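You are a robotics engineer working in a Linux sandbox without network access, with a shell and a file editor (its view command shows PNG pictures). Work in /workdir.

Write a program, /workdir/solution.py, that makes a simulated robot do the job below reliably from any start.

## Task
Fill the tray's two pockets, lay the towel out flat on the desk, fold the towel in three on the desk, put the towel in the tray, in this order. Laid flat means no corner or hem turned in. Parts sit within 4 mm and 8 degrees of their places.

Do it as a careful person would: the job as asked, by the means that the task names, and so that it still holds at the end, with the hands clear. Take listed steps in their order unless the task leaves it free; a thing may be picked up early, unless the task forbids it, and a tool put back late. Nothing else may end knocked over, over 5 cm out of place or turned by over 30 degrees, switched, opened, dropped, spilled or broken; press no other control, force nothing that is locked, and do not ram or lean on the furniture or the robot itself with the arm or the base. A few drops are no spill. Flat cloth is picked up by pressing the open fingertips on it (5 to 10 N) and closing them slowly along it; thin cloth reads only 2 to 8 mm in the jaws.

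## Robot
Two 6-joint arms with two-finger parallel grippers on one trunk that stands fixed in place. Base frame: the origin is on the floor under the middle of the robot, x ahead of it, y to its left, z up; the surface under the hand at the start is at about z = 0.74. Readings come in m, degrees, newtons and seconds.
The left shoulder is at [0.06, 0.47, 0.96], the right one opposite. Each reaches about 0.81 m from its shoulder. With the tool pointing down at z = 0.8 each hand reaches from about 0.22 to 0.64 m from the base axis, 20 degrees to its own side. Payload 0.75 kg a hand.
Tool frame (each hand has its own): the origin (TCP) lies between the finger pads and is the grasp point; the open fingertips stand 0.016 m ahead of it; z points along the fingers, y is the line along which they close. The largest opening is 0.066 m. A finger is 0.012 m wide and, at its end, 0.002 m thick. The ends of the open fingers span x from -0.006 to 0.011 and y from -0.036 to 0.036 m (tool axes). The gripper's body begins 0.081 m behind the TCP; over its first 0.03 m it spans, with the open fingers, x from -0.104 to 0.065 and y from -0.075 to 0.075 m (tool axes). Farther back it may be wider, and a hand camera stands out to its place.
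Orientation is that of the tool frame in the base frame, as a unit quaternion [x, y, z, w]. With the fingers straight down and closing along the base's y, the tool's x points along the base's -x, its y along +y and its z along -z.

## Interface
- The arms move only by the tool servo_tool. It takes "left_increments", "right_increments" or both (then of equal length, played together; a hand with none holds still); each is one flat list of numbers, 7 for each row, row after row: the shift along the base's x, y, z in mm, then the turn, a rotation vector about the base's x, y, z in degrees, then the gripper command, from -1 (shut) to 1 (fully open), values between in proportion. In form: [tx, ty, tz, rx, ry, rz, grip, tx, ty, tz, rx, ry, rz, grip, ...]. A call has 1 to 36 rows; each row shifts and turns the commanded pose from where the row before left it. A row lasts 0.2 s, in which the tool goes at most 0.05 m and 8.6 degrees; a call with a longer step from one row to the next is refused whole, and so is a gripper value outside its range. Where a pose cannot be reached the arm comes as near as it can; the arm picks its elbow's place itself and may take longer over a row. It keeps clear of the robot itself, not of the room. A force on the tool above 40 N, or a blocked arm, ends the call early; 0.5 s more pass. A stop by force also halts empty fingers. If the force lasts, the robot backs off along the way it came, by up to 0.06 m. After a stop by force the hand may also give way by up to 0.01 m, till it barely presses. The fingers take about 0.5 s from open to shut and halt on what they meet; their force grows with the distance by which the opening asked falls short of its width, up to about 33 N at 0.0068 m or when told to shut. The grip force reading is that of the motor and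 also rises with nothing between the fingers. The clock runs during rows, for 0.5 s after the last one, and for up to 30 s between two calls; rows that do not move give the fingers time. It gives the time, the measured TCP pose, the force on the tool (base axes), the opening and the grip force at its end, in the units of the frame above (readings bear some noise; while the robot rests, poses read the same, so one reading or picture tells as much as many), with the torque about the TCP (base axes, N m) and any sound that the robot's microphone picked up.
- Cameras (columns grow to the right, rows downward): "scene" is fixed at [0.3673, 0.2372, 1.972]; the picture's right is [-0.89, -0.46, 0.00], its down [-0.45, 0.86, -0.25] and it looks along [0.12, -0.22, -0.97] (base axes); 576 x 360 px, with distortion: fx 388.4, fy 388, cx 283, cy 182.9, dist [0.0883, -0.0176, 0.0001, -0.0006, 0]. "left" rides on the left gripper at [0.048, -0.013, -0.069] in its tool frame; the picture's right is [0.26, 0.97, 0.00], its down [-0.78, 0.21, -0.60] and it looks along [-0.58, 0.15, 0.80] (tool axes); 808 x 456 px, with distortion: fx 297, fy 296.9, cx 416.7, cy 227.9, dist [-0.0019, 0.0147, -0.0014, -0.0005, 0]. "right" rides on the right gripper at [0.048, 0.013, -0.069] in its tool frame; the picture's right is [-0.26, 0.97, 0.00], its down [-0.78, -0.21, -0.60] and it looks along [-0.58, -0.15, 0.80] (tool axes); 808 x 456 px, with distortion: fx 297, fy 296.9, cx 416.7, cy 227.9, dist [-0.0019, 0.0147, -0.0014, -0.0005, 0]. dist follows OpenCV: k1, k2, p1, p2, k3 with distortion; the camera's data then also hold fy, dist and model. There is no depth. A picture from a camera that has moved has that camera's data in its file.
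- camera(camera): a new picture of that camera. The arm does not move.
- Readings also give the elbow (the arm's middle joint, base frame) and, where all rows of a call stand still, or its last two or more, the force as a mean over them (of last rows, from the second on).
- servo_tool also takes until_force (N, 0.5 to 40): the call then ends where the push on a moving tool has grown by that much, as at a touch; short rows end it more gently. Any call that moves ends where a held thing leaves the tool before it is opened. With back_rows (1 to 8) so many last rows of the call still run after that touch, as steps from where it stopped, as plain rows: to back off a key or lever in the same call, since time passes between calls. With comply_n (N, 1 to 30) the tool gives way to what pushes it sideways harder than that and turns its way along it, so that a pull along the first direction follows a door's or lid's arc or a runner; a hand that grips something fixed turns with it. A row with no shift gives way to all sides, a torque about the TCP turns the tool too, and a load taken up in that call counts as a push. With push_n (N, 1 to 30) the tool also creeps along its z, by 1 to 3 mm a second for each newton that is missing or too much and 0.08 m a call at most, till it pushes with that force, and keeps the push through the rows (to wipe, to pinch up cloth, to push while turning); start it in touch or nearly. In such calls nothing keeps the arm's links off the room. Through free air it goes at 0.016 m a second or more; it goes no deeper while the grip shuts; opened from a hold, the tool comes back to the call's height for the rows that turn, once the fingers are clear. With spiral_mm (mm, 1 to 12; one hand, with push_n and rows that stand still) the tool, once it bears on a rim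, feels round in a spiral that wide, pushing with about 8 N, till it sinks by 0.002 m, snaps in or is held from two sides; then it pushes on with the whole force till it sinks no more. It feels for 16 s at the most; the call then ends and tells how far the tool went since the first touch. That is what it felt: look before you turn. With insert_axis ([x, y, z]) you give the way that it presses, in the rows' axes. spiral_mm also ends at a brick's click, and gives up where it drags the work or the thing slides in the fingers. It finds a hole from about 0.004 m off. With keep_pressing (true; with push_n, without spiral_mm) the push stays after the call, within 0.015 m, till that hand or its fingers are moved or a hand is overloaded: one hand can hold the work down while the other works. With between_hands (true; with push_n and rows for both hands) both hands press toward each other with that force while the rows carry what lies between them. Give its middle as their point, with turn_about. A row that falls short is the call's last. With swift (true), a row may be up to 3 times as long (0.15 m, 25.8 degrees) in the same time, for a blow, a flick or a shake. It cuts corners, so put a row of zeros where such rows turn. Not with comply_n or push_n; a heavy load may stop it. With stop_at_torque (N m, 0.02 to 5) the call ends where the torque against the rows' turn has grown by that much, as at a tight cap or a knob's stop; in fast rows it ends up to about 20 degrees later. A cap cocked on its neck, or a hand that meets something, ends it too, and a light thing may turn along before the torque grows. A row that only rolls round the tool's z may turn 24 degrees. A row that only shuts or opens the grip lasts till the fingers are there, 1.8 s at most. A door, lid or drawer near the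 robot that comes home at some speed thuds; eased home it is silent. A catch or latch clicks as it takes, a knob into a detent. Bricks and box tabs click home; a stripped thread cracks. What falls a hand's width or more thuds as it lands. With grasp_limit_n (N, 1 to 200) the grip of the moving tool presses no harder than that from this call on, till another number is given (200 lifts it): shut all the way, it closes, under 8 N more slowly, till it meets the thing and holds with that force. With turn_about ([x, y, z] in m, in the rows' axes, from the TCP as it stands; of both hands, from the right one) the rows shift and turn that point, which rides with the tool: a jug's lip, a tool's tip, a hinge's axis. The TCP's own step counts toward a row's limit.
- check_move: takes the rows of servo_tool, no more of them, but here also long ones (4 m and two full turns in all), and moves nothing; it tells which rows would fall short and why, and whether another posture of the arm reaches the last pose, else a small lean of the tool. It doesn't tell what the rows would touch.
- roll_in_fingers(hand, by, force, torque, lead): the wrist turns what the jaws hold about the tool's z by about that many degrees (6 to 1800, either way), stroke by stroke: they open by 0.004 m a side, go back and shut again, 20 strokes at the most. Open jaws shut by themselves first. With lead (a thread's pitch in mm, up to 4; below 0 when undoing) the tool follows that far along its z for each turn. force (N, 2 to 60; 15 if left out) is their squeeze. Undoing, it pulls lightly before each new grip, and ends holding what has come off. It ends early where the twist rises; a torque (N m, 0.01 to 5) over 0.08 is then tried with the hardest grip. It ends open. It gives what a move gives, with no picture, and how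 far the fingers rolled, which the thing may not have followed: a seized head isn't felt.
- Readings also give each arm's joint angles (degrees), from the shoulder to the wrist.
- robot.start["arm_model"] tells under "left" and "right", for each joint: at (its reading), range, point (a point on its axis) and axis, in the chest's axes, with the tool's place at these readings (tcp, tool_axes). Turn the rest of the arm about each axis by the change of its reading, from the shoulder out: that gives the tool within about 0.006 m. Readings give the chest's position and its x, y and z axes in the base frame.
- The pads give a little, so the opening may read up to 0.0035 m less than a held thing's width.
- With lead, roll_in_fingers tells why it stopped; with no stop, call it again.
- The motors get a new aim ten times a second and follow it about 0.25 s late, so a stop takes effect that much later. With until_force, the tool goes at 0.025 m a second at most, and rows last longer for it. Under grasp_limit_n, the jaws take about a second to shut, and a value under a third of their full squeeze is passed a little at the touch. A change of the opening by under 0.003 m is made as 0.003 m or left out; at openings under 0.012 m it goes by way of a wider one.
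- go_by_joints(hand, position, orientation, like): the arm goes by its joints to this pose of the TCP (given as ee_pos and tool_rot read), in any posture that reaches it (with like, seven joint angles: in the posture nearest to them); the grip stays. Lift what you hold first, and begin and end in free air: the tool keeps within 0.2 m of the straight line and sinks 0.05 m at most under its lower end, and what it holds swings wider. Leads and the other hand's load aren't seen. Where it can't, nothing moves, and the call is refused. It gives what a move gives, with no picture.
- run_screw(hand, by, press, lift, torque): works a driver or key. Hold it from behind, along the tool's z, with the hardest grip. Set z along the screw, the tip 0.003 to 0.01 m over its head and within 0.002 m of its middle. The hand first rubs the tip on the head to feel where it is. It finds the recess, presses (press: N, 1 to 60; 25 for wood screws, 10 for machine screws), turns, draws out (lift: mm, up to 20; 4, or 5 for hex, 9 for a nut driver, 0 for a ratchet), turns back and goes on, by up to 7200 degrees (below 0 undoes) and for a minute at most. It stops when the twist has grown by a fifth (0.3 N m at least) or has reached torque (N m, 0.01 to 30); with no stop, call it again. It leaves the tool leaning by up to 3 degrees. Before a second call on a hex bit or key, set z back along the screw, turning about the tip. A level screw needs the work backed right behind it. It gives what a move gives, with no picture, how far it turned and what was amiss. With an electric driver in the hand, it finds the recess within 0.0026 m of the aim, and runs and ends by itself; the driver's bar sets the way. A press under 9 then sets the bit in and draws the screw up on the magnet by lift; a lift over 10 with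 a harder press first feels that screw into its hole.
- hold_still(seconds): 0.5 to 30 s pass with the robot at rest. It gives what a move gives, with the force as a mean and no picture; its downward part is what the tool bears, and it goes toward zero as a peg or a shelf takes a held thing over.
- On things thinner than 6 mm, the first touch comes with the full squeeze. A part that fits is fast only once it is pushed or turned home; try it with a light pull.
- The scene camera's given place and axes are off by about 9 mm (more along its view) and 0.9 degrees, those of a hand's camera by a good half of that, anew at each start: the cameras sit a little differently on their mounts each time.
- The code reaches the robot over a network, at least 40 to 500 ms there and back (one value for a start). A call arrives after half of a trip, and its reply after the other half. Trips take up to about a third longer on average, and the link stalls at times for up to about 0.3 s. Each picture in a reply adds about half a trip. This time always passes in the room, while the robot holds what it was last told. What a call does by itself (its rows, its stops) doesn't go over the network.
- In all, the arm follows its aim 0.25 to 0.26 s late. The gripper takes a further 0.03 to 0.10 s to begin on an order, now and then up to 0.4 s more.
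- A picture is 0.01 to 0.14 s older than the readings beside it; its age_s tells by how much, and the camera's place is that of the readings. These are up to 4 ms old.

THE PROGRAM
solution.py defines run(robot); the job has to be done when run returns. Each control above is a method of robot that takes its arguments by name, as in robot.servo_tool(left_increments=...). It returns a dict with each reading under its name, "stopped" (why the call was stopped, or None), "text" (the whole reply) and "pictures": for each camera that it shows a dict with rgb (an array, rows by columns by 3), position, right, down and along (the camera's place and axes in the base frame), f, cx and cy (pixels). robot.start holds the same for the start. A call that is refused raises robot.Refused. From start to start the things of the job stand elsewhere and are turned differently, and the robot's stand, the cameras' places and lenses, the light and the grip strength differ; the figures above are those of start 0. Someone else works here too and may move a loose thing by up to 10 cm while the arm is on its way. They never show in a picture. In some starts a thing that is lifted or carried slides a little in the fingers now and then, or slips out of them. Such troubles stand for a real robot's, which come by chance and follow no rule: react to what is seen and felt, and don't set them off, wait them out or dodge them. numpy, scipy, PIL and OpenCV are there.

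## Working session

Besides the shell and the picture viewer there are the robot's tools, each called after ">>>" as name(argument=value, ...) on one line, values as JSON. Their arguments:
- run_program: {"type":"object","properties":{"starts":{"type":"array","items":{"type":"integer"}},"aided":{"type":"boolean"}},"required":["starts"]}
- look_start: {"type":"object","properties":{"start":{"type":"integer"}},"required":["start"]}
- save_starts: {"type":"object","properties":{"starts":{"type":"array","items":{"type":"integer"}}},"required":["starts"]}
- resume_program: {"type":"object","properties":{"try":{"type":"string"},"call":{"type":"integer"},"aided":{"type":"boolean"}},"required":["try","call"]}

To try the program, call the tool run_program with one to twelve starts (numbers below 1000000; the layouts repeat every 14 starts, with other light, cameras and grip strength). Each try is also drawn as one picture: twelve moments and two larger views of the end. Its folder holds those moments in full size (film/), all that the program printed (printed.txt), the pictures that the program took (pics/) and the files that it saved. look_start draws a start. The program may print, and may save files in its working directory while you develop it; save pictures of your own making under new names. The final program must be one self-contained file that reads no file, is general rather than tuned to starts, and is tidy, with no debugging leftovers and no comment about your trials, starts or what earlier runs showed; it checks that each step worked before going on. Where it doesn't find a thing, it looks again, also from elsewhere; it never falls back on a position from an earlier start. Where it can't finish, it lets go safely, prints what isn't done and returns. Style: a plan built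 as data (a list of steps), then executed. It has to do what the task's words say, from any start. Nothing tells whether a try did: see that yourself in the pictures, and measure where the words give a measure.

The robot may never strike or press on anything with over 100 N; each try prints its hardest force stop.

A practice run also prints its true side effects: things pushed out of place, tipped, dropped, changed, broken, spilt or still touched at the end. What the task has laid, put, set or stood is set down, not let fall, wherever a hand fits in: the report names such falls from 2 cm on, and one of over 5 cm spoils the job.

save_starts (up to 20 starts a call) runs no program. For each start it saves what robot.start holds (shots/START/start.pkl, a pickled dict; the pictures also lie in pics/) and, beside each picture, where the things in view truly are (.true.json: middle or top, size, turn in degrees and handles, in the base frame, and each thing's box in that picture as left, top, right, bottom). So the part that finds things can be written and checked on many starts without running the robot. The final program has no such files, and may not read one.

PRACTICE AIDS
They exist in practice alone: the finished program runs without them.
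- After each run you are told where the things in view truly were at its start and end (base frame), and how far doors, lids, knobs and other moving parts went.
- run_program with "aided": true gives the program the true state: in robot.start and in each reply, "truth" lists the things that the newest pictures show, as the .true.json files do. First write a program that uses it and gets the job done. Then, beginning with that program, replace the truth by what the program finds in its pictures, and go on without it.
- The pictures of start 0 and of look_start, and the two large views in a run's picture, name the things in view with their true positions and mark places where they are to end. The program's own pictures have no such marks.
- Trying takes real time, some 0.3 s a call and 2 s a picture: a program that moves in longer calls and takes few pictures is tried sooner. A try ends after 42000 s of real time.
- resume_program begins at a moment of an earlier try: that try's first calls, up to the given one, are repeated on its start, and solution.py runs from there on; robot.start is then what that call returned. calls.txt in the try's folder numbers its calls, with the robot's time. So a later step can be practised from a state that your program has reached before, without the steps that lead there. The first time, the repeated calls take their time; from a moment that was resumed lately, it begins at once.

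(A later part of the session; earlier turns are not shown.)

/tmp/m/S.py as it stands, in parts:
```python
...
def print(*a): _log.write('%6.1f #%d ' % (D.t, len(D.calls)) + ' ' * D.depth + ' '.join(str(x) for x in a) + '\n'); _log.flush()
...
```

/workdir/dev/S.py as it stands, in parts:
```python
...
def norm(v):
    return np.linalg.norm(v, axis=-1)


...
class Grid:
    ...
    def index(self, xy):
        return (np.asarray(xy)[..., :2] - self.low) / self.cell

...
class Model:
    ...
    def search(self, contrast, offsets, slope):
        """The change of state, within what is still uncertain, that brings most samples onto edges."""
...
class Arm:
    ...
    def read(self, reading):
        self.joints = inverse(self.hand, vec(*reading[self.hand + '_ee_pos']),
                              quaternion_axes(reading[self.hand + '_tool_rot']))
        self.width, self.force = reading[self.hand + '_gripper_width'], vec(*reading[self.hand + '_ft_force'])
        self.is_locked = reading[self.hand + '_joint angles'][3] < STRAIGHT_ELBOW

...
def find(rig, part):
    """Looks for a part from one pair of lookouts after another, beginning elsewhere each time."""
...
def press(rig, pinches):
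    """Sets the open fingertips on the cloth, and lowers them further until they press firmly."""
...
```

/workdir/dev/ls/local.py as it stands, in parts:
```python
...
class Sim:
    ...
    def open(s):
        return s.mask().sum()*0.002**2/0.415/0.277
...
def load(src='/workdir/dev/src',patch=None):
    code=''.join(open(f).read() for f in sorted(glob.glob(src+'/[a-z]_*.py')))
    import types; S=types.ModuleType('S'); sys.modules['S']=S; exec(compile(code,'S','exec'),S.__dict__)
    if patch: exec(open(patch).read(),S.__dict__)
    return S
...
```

```bash
cd /workdir && cat dev/dbg.py dev/x5.py | cut -c1-220; grep -n -B8 -A6 -i "force" runs/021_start122/log.txt | cut -c1-260 | tail -32
```

```text
# ======================= development wrapper (not part of the final program)
import pickle, traceback, time as _time, copy as _copy, os as _os
np.set_printoptions(precision=3, suppress=True, linewidth=200)
_log = open('log.txt', 'w')
class D: limit = 900; calls = []; views = []; truth = []; t = 0.0; depth = 0; rig = None; reading = None; stack = []
def print(*a): _log.write('%6.1f #%d ' % (D.t, len(D.calls)) + ' ' * D.depth + ' '.join(str(x) for x in a) + '\n'); _log.flush()
class Recorder:
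    def __init__(s, robot): s.robot = robot; s.start = robot.start; s.Refused = robot.Refused
    def call(s, name, kw):
        if D.t > D.limit: raise RuntimeError('time limit')
        try: r = getattr(s.robot, name)(**kw)
        except s.Refused as e: print('REFUSED', e); D.calls.append((name, kw, 'refused')); raise
        keep = {k: v for k, v in r.items() if k not in ('pictures', 'text')}
        keep['pictures'] = {n: {k: v for k, v in p.items() if k != 'rgb'} for n, p in r.get('pictures', {}).items()}
        D.calls.append((name, kw, keep)); D.t = r.get('time', D.t) or D.t
        if name == 'camera': D.truth = r.get('truth') or []
        else: D.reading = r
        if r.get('stopped'): print('STOPPED', r['stopped'])
        elif 'short' in r.get('text', ''): t = r['text']; i = t.find('short'); print('SHORT', t[max(i - 60, 0):i + 120].replace('\n', ' | '))
        return r
    def servo_tool(s, **kw): return s.call('servo_tool', kw)
    def camera(s, **kw): return s.call('camera', kw)
    def hold_still(s, **kw): return s.call('hold_still', kw)
    def go_by_joints(s, **kw): print('UNLOCK'); return s.call('go_by_joints', kw)
def true(name): return next((t for t in D.truth if name in t['name']), None)
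def brief(x):
    if isinstance(x, Part): return x.name
    if isinstance(x, View): return x.name
    if isinstance(x, (Rig, Outline)): return ''
    if isinstance(x, Placing): return 'P(%s tilt %.1f yaw %.1f sup %.2f)' % ((1000 * x.point).round(1), x.tilt, heading(x.axes[:, 0]), x.support)
    if isinstance(x, (tuple, list)): return '(' + ', '.join(brief(y) for y in x[:6]) + ')'
    if isinstance(x, dict): return '{' + ', '.join(brief(k) + ':' + brief(y) for k, y in x.items()) + '}'
    if isinstance(x, np.ndarray): return str(x) if x.size < 13 else 'arr'
    if isinstance(x, float): return '%.3f' % x
    return str(x).replace('\n', '')[:160]
def trace(name, after=None, enter=False):
    if name not in globals(): return
    f = globals()[name]
    def g(*a, **k):
        if enter: print('>', name, *map(brief, a))
        D.depth += 1; D.stack.append(name); t0 = _time.process_time()
        try: r = f(*a, **k)
        finally: D.depth -= 1; D.stack.pop()
        if not enter or r is not None or after: print('<', name, *([] if enter else map(brief, a)), '=', brief(r), after(r, *a) if after else '', '' if enter else '[%.1fs]' % (_time.process_time() - t0))
        return r
    globals()[name] = g
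    for st in PLAN:
        if st.action is f: st.action = g
def part_truth(r, rig, part, *a):
    t = true(part.name); T = true('gift tray')
    if t is None: return 'not in view'
    s = 'TRUE %s tilt %s yaw %s' % ((1000 * np.array(t['centre'])).round(), t['tilt'], t['yaw'])
    if T and t['centre'][1] < -0.2: s += ' pocket off %s' % (1000 * ((np.array(t['centre'][:2]) - T['centre'][:2]) @ turn(0, 0, T['yaw'] + 90)[:2, :2] - part.pocket)).round(1)
    return s
def tray_truth(r, rig, *a):
    T = true('gift tray'); return 'tray %s desk %s TRUE %s' % (rig.model.tray, rig.model.desk, T and (T['centre'], T['yaw']))
def towel_truth(*a):
    t = true('towel')
    return t and 'TOWEL open %s top %s %s' % (t['lies_open'], t['top_z'], np.array(t['own_corners']).round(3).tolist())
_look = Rig.look
def look(rig, name):
    v = _look(rig, name); m = rig.model
    D.views.append(dict(call=len(D.calls), name=name, width=v.width, state=m.state.copy(), cov=m.cov.astype(np.float32), gain=dict(m.gain), mount=m.mount, stack=list(D.stack),
                        arms={h: (a.pose.copy(), a.joints.copy(), a.jaw, a.width) for h, a in rig.arms.items()}, parts={p.name: (q.point, q.axes) for p, q in rig.parts.items()}))
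    return v
Rig.look = look
_settle = Rig.settle
def settle(rig, hand, pose, *a):
    n = len(D.calls); _settle(rig, hand, pose, *a); e = rig.arms[hand].measured - pose
    print('settle', len(D.calls) - n, (1000 * e[:3]).round(1), e[3:].round(1))
Rig.settle = settle
for n in ('bring', 'insert', 'find', 'pick', 'set_down', 'stand_up', 'free_hands'): trace(n, enter=True)
trace('survey', tray_truth, True); trace('sight', part_truth); trace('refit_tray', tray_truth)
trace('regard_grip', lambda r, rig, part, grip: 'room %s ' % brief(in_room(rig.arms['right'].tool, r[0])) + 'est off %s ' % (1000 * (rig.model.to_tray(in_room(rig.arms['right'].tool, r[0]).point) - part.pocket)).round(1)
def outline_text(o):
    if not o.found: return 'none'
    L, W, st = o.measures(); b = o.box()
    return 'area %.2f c %s L %s W %s stray %.0f guess %.0f flat %s corners %s' % (o.area / TOWEL_LENGTH / TOWEL_WIDTH, o.centre, (1000 * L).round(), (1000 * W).round(), 1000 * st, 1000 * o.guesswork, o.is_flat,
        ' '.join('(%.0f,%.0f a%.0f b%.0f)' % (*(1000 * c.point), c.angle, 1000 * c.bluntness) for e in b.values() for c in e.values()))
_oinit = Outline.__init__
def oinit(o, model, views, *a):
    _oinit(o, model, views, *a)
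    if 'find' in D.stack: return
    print('outline', [v.name for v in views], outline_text(o)); print('   ', towel_truth())
    best = np.zeros(MAP.xy.shape[:2]); im = np.zeros(MAP.xy.shape[:2] + (3,), np.float32)
    for v in views:
        rgb, seen = from_above(v, MAP, o.z); w = seen / norm(MAP.points(o.z) - v.camera.place) ** 3 * (v.camera.place[2] - o.z)
        im[w > best] = rgb[w > best]; best = np.maximum(best, w)
    im = np.clip(im, 0, 255).astype(np.uint8)[..., ::-1].copy()
    for p in o.rim[::3]: i = np.round(MAP.index(p)).astype(int); im[i[0], i[1]] = (255, 255, 255)
    t = true('towel')
    for k, c in enumerate(t['own_corners'] if t else []):
        i = MAP.index(c); cv2.circle(im, (int(round(i[1])), int(round(i[0]))), 2, (0, 0, 255) if c[2] < 0.755 else (255, 0, 255), -1)
    D.pic = ('o%03d_%s.png' % (len(D.calls), (D.stack or ['x'])[0]), im); cv2.imwrite(*D.pic)
Outline.__init__ = oinit
def after_shut(r, rig, pinches):
    name, im = D.pic
    for hand, p in pinches.items():
        a = axes_of(p.pose)
        for s in (-1, 1):
            e = [MAP.index(p.pose[:3] + a @ vec(x, s * p.opening / 2, 0.0155)) for x in (0, 0.01)]
            cv2.line(im, *[(int(round(i[1])), int(round(i[0]))) for i in e], (0, 255, 255), 1)
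    cv2.imwrite(name, im)
    return ' '.join('%s w %.1f' % (h, 1000 * rig.arms[h].width) for h in pinches)
_shut = shut_on_cloth
def shut_on_cloth(rig, pinches):
    for h, p in pinches.items(): print('pressed', h, rig.arms[h].pose, 'deeper %.1f' % (1000 * (p.pose - rig.arms[h].pose)[2]), 'miss', (1000 * (rig.arms[h].measured - rig.arms[h].pose)[:3]).round(1), 'F', D.reading[h + 
    r = _shut(rig, pinches); print('shut', r, after_shut(r, rig, pinches), 'span %.3f' % span_of(rig)); return r
def with_look(name, cams):
    f = globals()[name]
    def g(rig, *a, **k):
        r = f(rig, *a, **k)
        for c in cams: rig.look(c)
        print('after', name, brief(r), towel_truth(), {h: (x.measured[:3].round(3).tolist(), x.width) for h, x in rig.arms.items()})
        return r
    globals()[name] = g
for n in ('take_corner', 'take_tail', 'take_neighbour', 'spread', 'flatten', 'fold_near_third', 'fold_far_third', 'check_folds', 'stow', 'fetch', 'take_body', 'lay_aside', 'lay_away', 'lay_toward'): trace(n, enter=True)
_run = run
def run(robot):
    try: _run(Recorder(robot))
    except Exception: print(traceback.format_exc())
    st = {k: v for k, v in robot.start.items() if k != 'pictures'}
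    pickle.dump(dict(calls=D.calls, views=D.views, start=st), open('log.pkl', 'wb'))
_uf = Outline.upper_flap
def upper_flap(s, y):
    r = _uf(s, y); print('UPPER', r, towel_truth()); return r
Outline.upper_flap = upper_flap
def sil_text(r, rig, hand):
    cv2.imwrite('s%03d_%s.png' % (len(D.calls), hand), 255 * r.astype(np.uint8)); t = true('towel'); p = rig.arms[hand].tool[0]
    return 'L %.3f w %.1f hand %s ' % (SHEET.xs[r.any(1)].max(initial=0), 1000 * rig.arms[hand].width, p) + (t and 'corners-hand %s' % (np.array(t['own_corners']) - p).round(3).tolist() or '')
trace('silhouette', sil_text)
trace('hanging_offsets'); trace('stretch', lambda r, rig: 'asked %.3f F %s %s w %.1f %.1f' % (rig.arms['left'].pose[1] - rig.arms['right'].pose[1], rig.arms['left'].force, rig.arms['right'].force, 1000 * rig.arms['left']
trace('lies_in_tray', lambda r, rig: 'rim %s %s TRUE %s' % (rig.model.to_tray(rig.towel.rim).min(0), rig.model.to_tray(rig.towel.rim).max(0), (np.array(true('towel')['corners'])[:, :2] - true('gift tray')['centre'][:2]).
79- 309.5 #145  > lay_toward  0.231 0.325
80- 325.2 #152  outline ['left', 'right', 'scene'] area 1.03 c [ 0.485 -0.001] L [414. 412.] W [276. 271.] stray 6 guess 2 flat True corners (280,139 a89 b4) (275,-131 a88 b8) (694,131 a93 b2) (687,-145 a91 b2)
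81- 325.2 #152      TOWEL open 1.0 top 0.752 [[0.274, -0.132, 0.744], [0.277, 0.139, 0.744], [0.692, 0.133, 0.743], [0.684, -0.147, 0.745]]
82- 325.2 #152 > fold_near_third 
83- 330.8 #155  outline ['left', 'right', 'scene', 'left', 'right'] area 1.02 c [ 0.485 -0.002] L [415. 412.] W [275. 270.] stray 7 guess 2 flat True corners (280,138 a89 b6) (275,-132 a91 b5) (694,131 a90 b3) (687,-144 a92 b2)
84- 330.8 #155      TOWEL open 1.0 top 0.752 [[0.274, -0.132, 0.744], [0.277, 0.139, 0.744], [0.692, 0.133, 0.743], [0.684, -0.147, 0.745]]
85- 335.6 #156  pressed left [  0.289   0.117   0.757 -91.147   4.759 -12.098] deeper 0.0 miss [-5.1  0.9  3. ] F [-5.4, 10.3, 20.5]
86- 335.6 #156  pressed right [ 0.285 -0.111  0.757 88.681  5.275 11.882] deeper 0.0 miss [-2.4 -1.4  2.4] F [-3.4, -7.7, 14.1]
87: 337.3 #157  STOPPED stopped in row 4 (left hand): the force on the tool passed its limit at 43 N (the readings are from after the stop); the commanded pose is now the measured one
88- 341.2 #159  shut False left w 30.4 right w 29.7 span 0.231
89- 344.1 #163  outline ['left', 'right', 'scene'] area 1.01 c [ 0.47 -0.  ] L [408. 411.] W [277. 268.] stray 6 guess 2 flat True corners (264,137 a90 b4) (263,-131 a91 b4) (671,137 a92 b3) (673,-139 a90 b2)
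90- 344.1 #163      TOWEL open 0.99 top 0.749 [[0.262, -0.131, 0.743], [0.261, 0.136, 0.743], [0.669, 0.139, 0.743], [0.671, -0.141, 0.745]]
91- 349.4 #166  outline ['left', 'right', 'scene', 'left', 'right'] area 1.00 c [ 0.471 -0.001] L [409. 411.] W [275. 266.] stray 7 guess 2 flat True corners (263,134 a91 b4) (263,-132 a92 b2) (672,136 a88 b4) (674,-139 a92 b2)
92- 349.4 #166      TOWEL open 0.99 top 0.749 [[0.262, -0.131, 0.743], [0.261, 0.136, 0.743], [0.669, 0.139, 0.743], [0.671, -0.141, 0.745]]
93- 354.2 #167  pressed left [  0.273   0.114   0.757 -89.639   5.075 -11.968] deeper 0.0 miss [-0.9  5.2  2.9] F [-5.2, 11.9, 18.0]
```

```bash
cd /workdir && cat > dev/t80.py <<'EOF'
import re,glob,numpy as np
rows=[]
for f in sorted(glob.glob('runs/02[01]_start*/log.txt')+glob.glob('runs/019_start*/log.txt')):
    L=open(f).read().split('\n'); cur=[]; step=''; stop=''
    for l in L:
        m=re.search(r'> (take_\w+|flatten|fold_\w+|stow|fetch)',l)
        if m: step=m.group(1)
        m=re.search(r'pressed (\w+) \[(.*?)\] deeper (\S+) miss \[(.*?)\] F \[(.*?)\]',l)
        if m: cur.append((m.group(1),np.array(m.group(2).split(),float),float(m.group(3)),np.array(m.group(4).split(),float),np.array(m.group(5).split(','),float))); stop=''
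        if 'STOPPED' in l: stop=l[l.find('STOPPED'):][:95]
        m=re.search(r'shut (True|False) (.*) span',l)
        if m:
            w=dict(re.findall(r'(\w+) w (\S+)',m.group(2)))
            for c in cur: rows.append((f.split('/')[1],step,*c,float(w[c[0]]),m.group(1),stop))
            cur=[]
import collections
by=collections.defaultdict(list)
for r in rows: by[r[1]].append(r)
for k,v in by.items():
    F=np.array([r[6][2] for r in v]); d=np.array([r[4] for r in v]); mz=np.array([r[5][2] for r in v]); w=np.array([r[7] for r in v]); ok=np.array([r[8]=='True' for r in v])
    print(k,len(v),'ok',ok.sum(),'F',np.percentile(F,[0,10,50,90,100]).round(0),'deeper',np.percentile(d,[0,50,90,100]).round(1),'missz',np.percentile(mz,[0,10,50,90,100]).round(1),'w',np.percentile(w[ok],[0,10,50,90]).round(1))
for r in rows:
    if r[8]=='False': print(r[0],r[1],r[2],r[3][:3],'d',r[4],'miss',r[5],'F',r[6],'w',r[7],r[9][8:70])
import pickle; pickle.dump(rows,open('dev/press.pkl','wb'))
EOF
python3 dev/t80.py | cut -c1-220
```

```text
take_corner 102 ok 100 F [ 3.  5.  8. 11. 14.] deeper [0. 4. 4. 4.] missz [ 0.5  4.4  7.   9.4 11.4] w [2.8 4.2 4.7 8.1]
take_tail 74 ok 73 F [ 7.  8. 10. 12. 15.] deeper [0.  3.6 4.  4. ] missz [0.5 3.2 5.6 7.6 9.8] w [2.9 3.6 4.8 8.8]
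take_neighbour 61 ok 61 F [ 7.  7.  9. 11. 13.] deeper [0. 4. 4. 4.] missz [ 2.4  5.7  8.4  9.8 11.9] w [3.8 4.2 4.6 7.6]
flatten 98 ok 96 F [11. 12. 14. 19. 22.] deeper [0.  0.  1.2 3.8] missz [0.6 1.7 2.6 3.8 5.9] w [2.7 3.8 4.4 6. ]
fold_near_third 66 ok 62 F [10. 12. 15. 22. 28.] deeper [0. 0. 0. 3.] missz [0.6 1.6 2.7 3.3 5.8] w [2.8 3.9 4.2 5.9]
fold_far_third 66 ok 62 F [ 6.  8. 12. 13. 16.] deeper [0.5 3.6 4.  4. ] missz [3.1 4.6 5.5 7.1 7.5] w [2.7 2.9 4.6 6.6]
stow 31 ok 31 F [10. 11. 12. 13. 14.] deeper [ 6.7  8.8 10.1 11.4] missz [2.2 3.  3.6 5.  5.9] w [ 6.8  7.2 10.  11.6]
take_body 29 ok 26 F [ 5.  6.  8. 11. 13.] deeper [ 0.  23.2 23.5 23.5] missz [ 3.4  6.9  8.8 12.1 15.1] w [ 3.6  3.8  6.8 10. ]
019_start85 fold_near_third left [0.291 0.115 0.757] d 0.0 miss [-1.1  3.2  2.8] F [-5.  11.2 19.7] w 30.3 stopped in row 3 (right hand): the force on the tool passed it
019_start85 fold_near_third right [ 0.285 -0.116  0.757] d 0.0 miss [-2.6 -4.1  3.2] F [ -6.7 -13.7  27.1] w 30.0 stopped in row 3 (right hand): the force on the tool passed it
019_start87 take_body right [ 0.485 -0.328  0.763] d 12.8 miss [-0.  -0.4  6.5] F [-3.8 -0.6 10.4] w 30.0 stopped in row 4 (right hand): the held thing left the tool; t
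019_start89 fold_far_third left [0.535 0.114 0.753] d 4.0 miss [-1.6 -0.5  5.4] F [-0.3  1.6 12.1] w 29.7 
019_start89 fold_far_third right [ 0.536 -0.119  0.753] d 4.0 miss [-2.1 -1.5  4.9] F [-13.8 -10.8  11.6] w 30.1 
019_start89 fold_far_third left [0.54  0.11  0.753] d 3.4 miss [-2.  -0.6  5.4] F [-8.1  5.4  9.2] w 30.4 
019_start89 fold_far_third right [ 0.542 -0.115  0.753] d 4.0 miss [-0.8  1.3  5.1] F [-6.6 -5.3  8.1] w 30.4 
019_start89 take_body right [ 0.509 -0.339  0.761] d 14.5 miss [-1.2 -0.2  7.7] F [-3.1 -0.7 13. ] w 30.4 stopped in row 3 (right hand): the held thing left the tool; t
019_start97 take_corner left [0.422 0.092 0.752] d 4.0 miss [2.7 3.4 2.8] F [-1.1  2.5  8.5] w 30.3 stopped in row 6 (left hand): the held thing left the tool; th
019_start98 take_corner left [0.392 0.024 0.752] d 4.0 miss [-1.9  3.6  4.4] F [-3.8  7.7 11.2] w 30.5 
020_start109 flatten left [0.288 0.103 0.757] d 0.0 miss [-0.9  3.8  2.3] F [-5.5 11.4 19.8] w 30.1 
020_start109 flatten right [ 0.293 -0.126  0.757] d 0.0 miss [-4.5 -2.8  2.3] F [-6.4 -9.5 20.1] w 30.1 
020_start111 take_body left [0.624 0.211 0.753] d 23.2 miss [-2.1 -1.   8.1] F [-13.8   5.6   7.3] w 30.4 
020_start112 take_tail right [ 0.454 -0.066  0.754] d 1.6 miss [-4.3 -0.9  3. ] F [-10.7 -11.5  12.1] w 29.7 stopped in row 3 (right hand): the held thing left the tool; t
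021_start122 fold_near_third left [0.289 0.117 0.757] d 0.0 miss [-5.1  0.9  3. ] F [-5.4 10.3 20.5] w 30.4 stopped in row 4 (left hand): the force on the tool passed its
021_start122 fold_near_third right [ 0.285 -0.111  0.757] d 0.0 miss [-2.4 -1.4  2.4] F [-3.4 -7.7 14.1] w 29.7 stopped in row 4 (left hand): the force on the tool passed its
```

```bash
cd /workdir && cat > dev/t81.py <<'EOF'
import re,glob,pickle,numpy as np
np.set_printoptions(precision=1,suppress=True,linewidth=200)
out=[]
for d in sorted(glob.glob('runs/02[01]_start*')):
    try: P=pickle.load(open(d+'/log.pkl','rb'))
    except Exception: continue
    calls=P['calls']; step=''
    for l in open(d+'/log.txt'):
        m=re.search(r'> (take_\w+|flatten|fold_\w+|stow|fetch)',l)
        if m: step=m.group(1)
        m=re.search(r'#(\d+)\s+pressed (\w+) \[(.*?)\] deeper (\S+) miss \[(.*?)\] F \[(.*?)\]',l)
        if m and step in('flatten','fold_near_third'):
            n=int(m.group(1)); h=m.group(2); k=n-1
            while calls[k][0]!='camera': k-=1
            j=k
            while calls[j][0]=='camera': j-=1
            pose=np.array(m.group(3).split(),float)
            out.append((pose[0],calls[j][2][h+'_ft_force'][2],calls[k+1][2][h+'_ft_force'][2],calls[n-1][2][h+'_ft_force'][2],float(m.group(4)),float(m.group(5).split()[2]),n-1-k,np.linalg.norm(calls[n-1][2][h+'_ft_force']),int(d[-3:])))
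o=np.array(out)
for i,n in enumerate('x Fair Ffirst Flast deeper missz ncalls |F|'.split()): print(n,np.percentile(o[:,i],[0,10,25,50,75,90,100])*(1000 if n=='x' else 1))
print('fit F~missz',np.polyfit(o[:,5],o[:,3],1),'corr',np.corrcoef(o[:,5],o[:,3])[0,1].round(2), 'corr air',np.corrcoef(o[:,1],o[:,3])[0,1].round(2))
s=o[o[:,4]>0.9]; print(np.c_[1000*s[:,0],s[:,1:7]][:25])
for st in np.unique(o[:,8]): s=o[o[:,8]==st]; print(int(st),'air',s[:,1].mean().round(1),'first',s[:,2].round(0),'missz',s[:,5].mean().round(1))
EOF
python3 dev/t81.py | cut -c1-200
```

```text
x [272.  283.4 288.  299.5 364.  389.9 446. ]
Fair [0.7 1.9 2.1 2.4 2.8 3.1 3.7]
Ffirst [ 4.  10.4 12.4 14.8 17.  19.7 28.5]
Flast [10.3 11.4 13.1 14.8 17.1 19.7 28.5]
deeper [0.  0.  0.  0.  0.  0.5 3. ]
missz [0.6 1.5 2.1 2.6 3.  3.5 5.8]
ncalls [1. 1. 1. 1. 1. 2. 3.]
|F| [11.1 12.8 15.1 17.5 20.4 23.2 33. ]
fit F~missz [ 0.4 14.2] corr 0.11 corr air 0.02
[[358.    2.2  10.4  11.5   1.1   4.2   2. ]
 [307.    2.2  10.2  13.1   1.2   3.6   2. ]
 [446.    2.2   9.1  11.4   2.2   4.4   2. ]
 [423.    3.5   7.8  10.7   2.2   4.9   2. ]
 [394.    2.2  10.   11.2   1.2   3.3   2. ]
 [350.    2.   10.1  14.1   1.3   3.7   2. ]
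 [343.    2.1  10.4  14.7   1.2   2.8   2. ]
 [399.    2.1   9.6  13.9   2.9   4.9   3. ]
 [406.    2.4  10.2  12.7   1.2   2.5   2. ]
 [282.    3.2   4.   14.3   3.    5.8   2. ]
 [293.    2.9   8.8  12.9   1.4   2.    2. ]]
103 air 2.3 first [11. 16. 19. 12.] missz 2.4
104 air 2.5 first [14. 20. 17. 18. 17. 20.] missz 3.1
105 air 2.5 first [13. 18. 17. 18.] missz 2.6
106 air 2.5 first [13. 15. 11. 17.] missz 1.7
107 air 2.2 first [16. 10. 12. 22. 10. 28.] missz 2.9
108 air 2.1 first [12. 17. 24. 17.] missz 2.6
109 air 2.7 first [15. 18. 12. 10. 20. 20. 20. 19. 17. 10.] missz 2.8
110 air 2.3 first [13. 13. 15. 14.] missz 2.3
111 air 2.6 first [ 9. 13. 17. 13. 14. 14.] missz 2.7
113 air 2.6 first [12. 15. 24. 19.] missz 2.9
114 air 2.6 first [14. 16. 15. 23.] missz 2.6
115 air 2.5 first [21. 14. 13.  8. 11. 13. 20. 15. 12. 15. 10. 10.] missz 2.5
116 air 2.2 first [10. 16. 11. 19.] missz 2.3
117 air 2.2 first [13. 10. 12. 11. 11. 16.] missz 3.0
118 air 2.5 first [13. 17. 15. 18.] missz 2.8
119 air 2.7 first [10. 17. 12. 12.] missz 2.4
120 air 2.6 first [15. 14. 14. 15.] missz 1.7
121 air 2.8 first [17. 16.  4. 18.] missz 3.5
122 air 2.6 first [13. 15. 20. 14. 18. 16.] missz 2.6
123 air 2.2 first [12. 14. 15. 16.] missz 2.2
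125 air 2.2 first [11. 15.  9. 17.] missz 1.9
```

```bash
cd /workdir && cat dev/ov.py; python3 dev/ov.py 023_start14000; ls runs/023_start14000/pics | wc -l
```

```text
# ov.py run_start [first [count]] : all overview triples of a final-build run, from above
import sys,glob,os,cv2,json,numpy as np
sys.path.insert(0,'/workdir/dev'); import mk; mk.build(); from S import *
G=Grid((0.2,-0.24),(0.8,0.24),0.004)
def top(f):
    p=json.load(open(f[:-4]+'.json')); p['rgb']=cv2.imread(f); return sample(p['rgb'],Camera.of(p).project(G.points(0.745)))[::-1,::-1].copy()
def teal(im):
    b,g,r=np.moveaxis(im.astype(float),-1,0); return ((g+b-1.7*r)/(r+g+b+40)>0.1)&(g>50)
d='/workdir/runs/'+sys.argv[1]; C=[l.split() for l in open(d+'/calls.txt')]; cam=[c for c in C if c[3]=='camera']
fs=sorted(glob.glob(d+'/pics/*.png'),key=lambda f:int(os.path.basename(f).split('_')[0]))[3:]; n=[f.split('_')[-1][:-4] for f in fs]; tiles=[]
for i in range(25,len(fs)-2):
    if n[i:i+3]==['left','right','scene']:
        a,b=top(fs[i]),top(fs[i+1]); im=a if teal(a).sum()>teal(b).sum() else b
        cv2.putText(im,'#%s %.0fs'%(cam[i][0],float(cam[i][1])),(2,11),0,0.38,(0,0,160),1); tiles.append(im)
while len(tiles)%14: tiles.append(tiles[0]*0)
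cv2.imwrite('/workdir/dev/v.png',np.vstack([np.hstack(tiles[i:i+14]) for i in range(0,len(tiles),14)]))
894
```

View /workdir/dev/v.png

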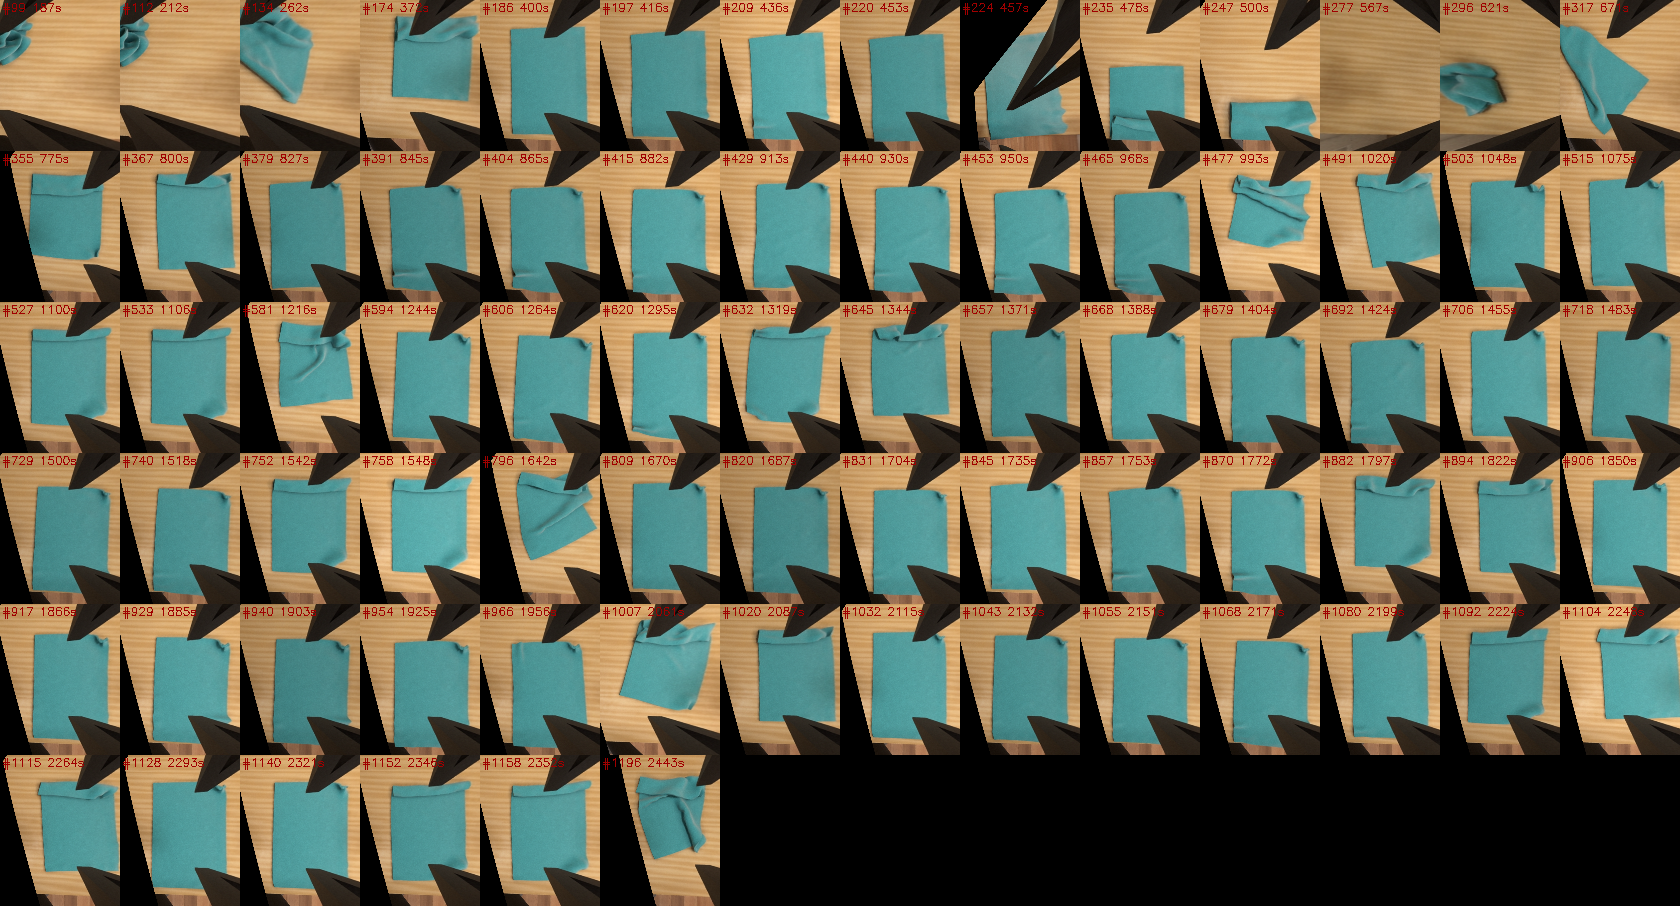

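```bash
cd /workdir && cat > dev/cc.py <<'EOF'
# cc.py run_start cols scale calls... : pictures of a final-build run by call number
import sys,glob,os,cv2,numpy as np
d='/workdir/runs/'+sys.argv[1]; cols=int(sys.argv[2]); sc=float(sys.argv[3]); cam=[int(l.split()[0]) for l in open(d+'/calls.txt') if l.split()[3]=='camera']
fs=sorted(glob.glob(d+'/pics/*.png'),key=lambda f:int(os.path.basename(f).split('_')[0]))[3:]; tiles=[]
for a in sys.argv[4:]:
    lo,hi=(a.split('-')*2)[:2] if '-' in a else (a,a)
    for i,c in enumerate(cam):
        if int(lo)<=c<=int(hi):
            im=cv2.resize(cv2.imread(fs[i]),(int(808*sc),int(456*sc)),interpolation=cv2.INTER_AREA); cv2.putText(im,'#%d %s'%(c,fs[i].split('_')[-1][:-4]),(4,18),0,0.55,(0,0,255),2); tiles.append(im)
while len(tiles)%cols: tiles.append(tiles[0]*0)
cv2.imwrite('/workdir/dev/v.png',np.vstack([np.hstack(tiles[i:i+cols]) for i in range(0,len(tiles),cols)]))
EOF
python3 dev/cc.py 023_start14000 4 0.55 318-362
```

```text
(no output)
```

View /workdir/dev/v.png

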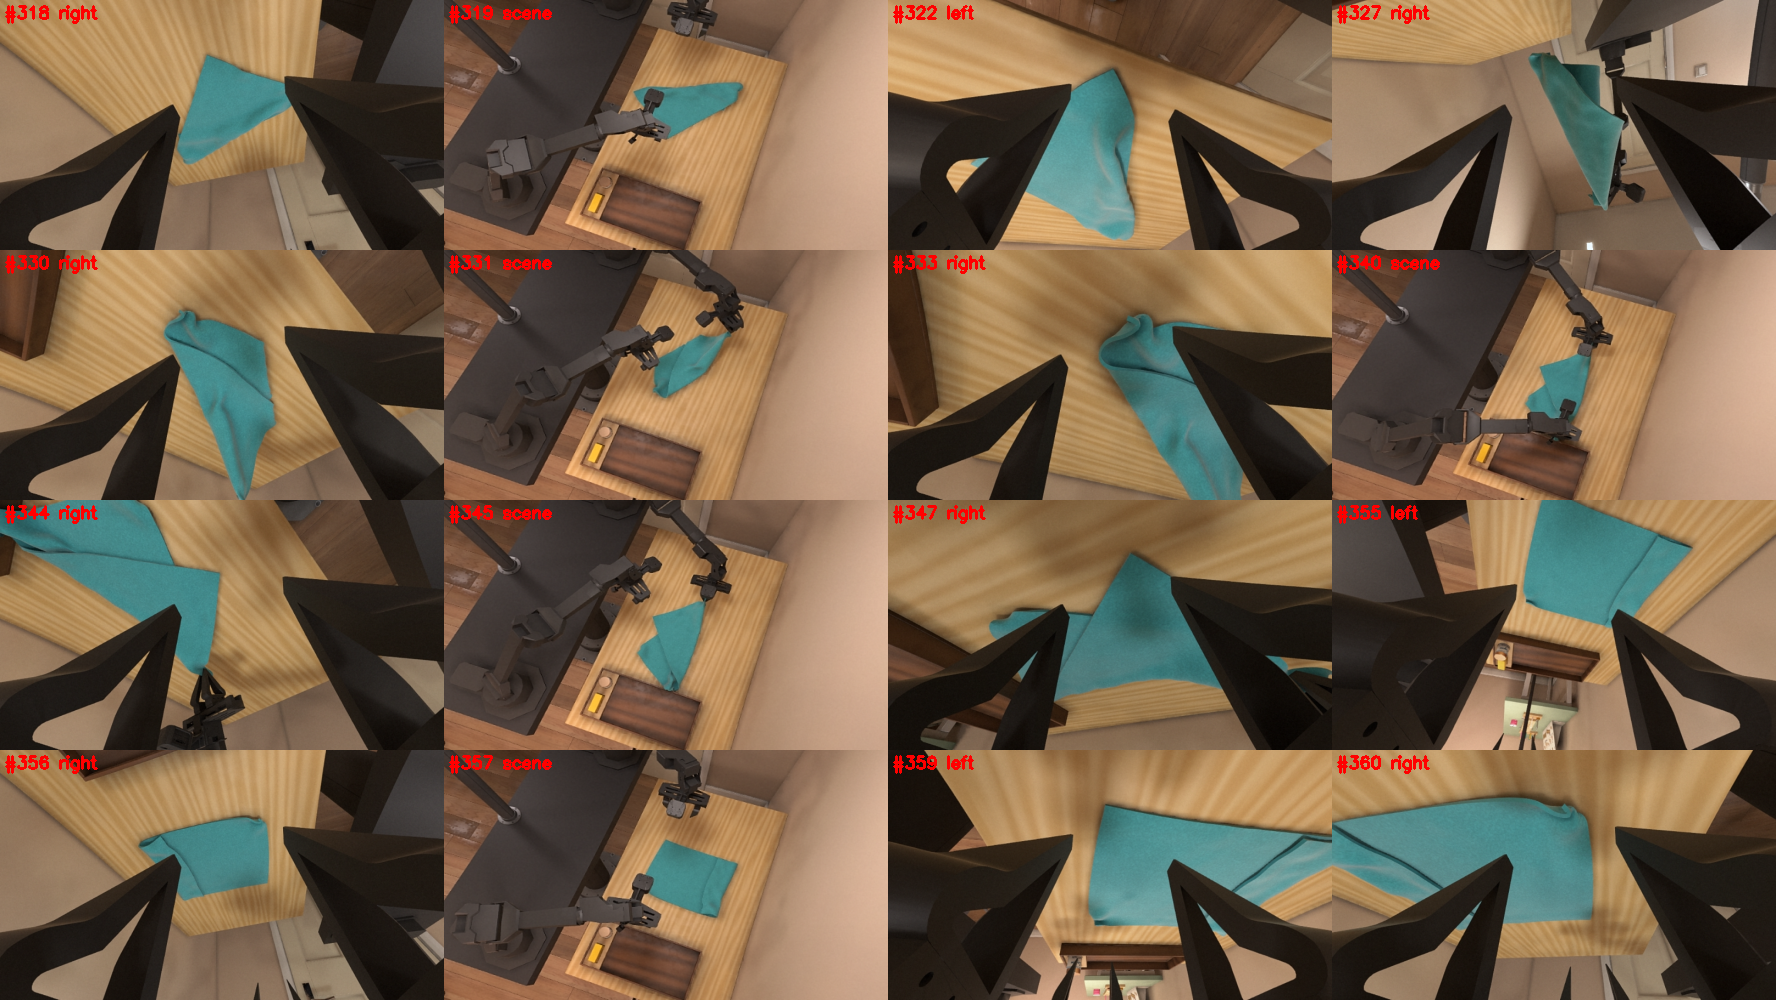

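```bash
cd /workdir && python3 - <<'EOF'
import glob,os,cv2,numpy as np
d='/workdir/runs/023_start14000'; cam=[int(l.split()[0]) for l in open(d+'/calls.txt') if l.split()[3]=='camera']
fs=sorted(glob.glob(d+'/pics/*.png'),key=lambda f:int(os.path.basename(f).split('_')[0]))[3:]
def crop(c,x,y,r=70): 
    im=cv2.imread(fs[cam.index(c)]); return cv2.resize(im[max(y-r,0):y+r,max(x-r,0):x+r],(440,440),interpolation=cv2.INTER_CUBIC)
t=[crop(322,410,390),crop(330,335,135),crop(333,455,150),crop(360,430,120)]
cv2.imwrite('dev/v1.png',np.hstack(t))
EOF
python3 dev/cc.py 023_start14000 4 0.55 248-311
```

```text
(no output)
```

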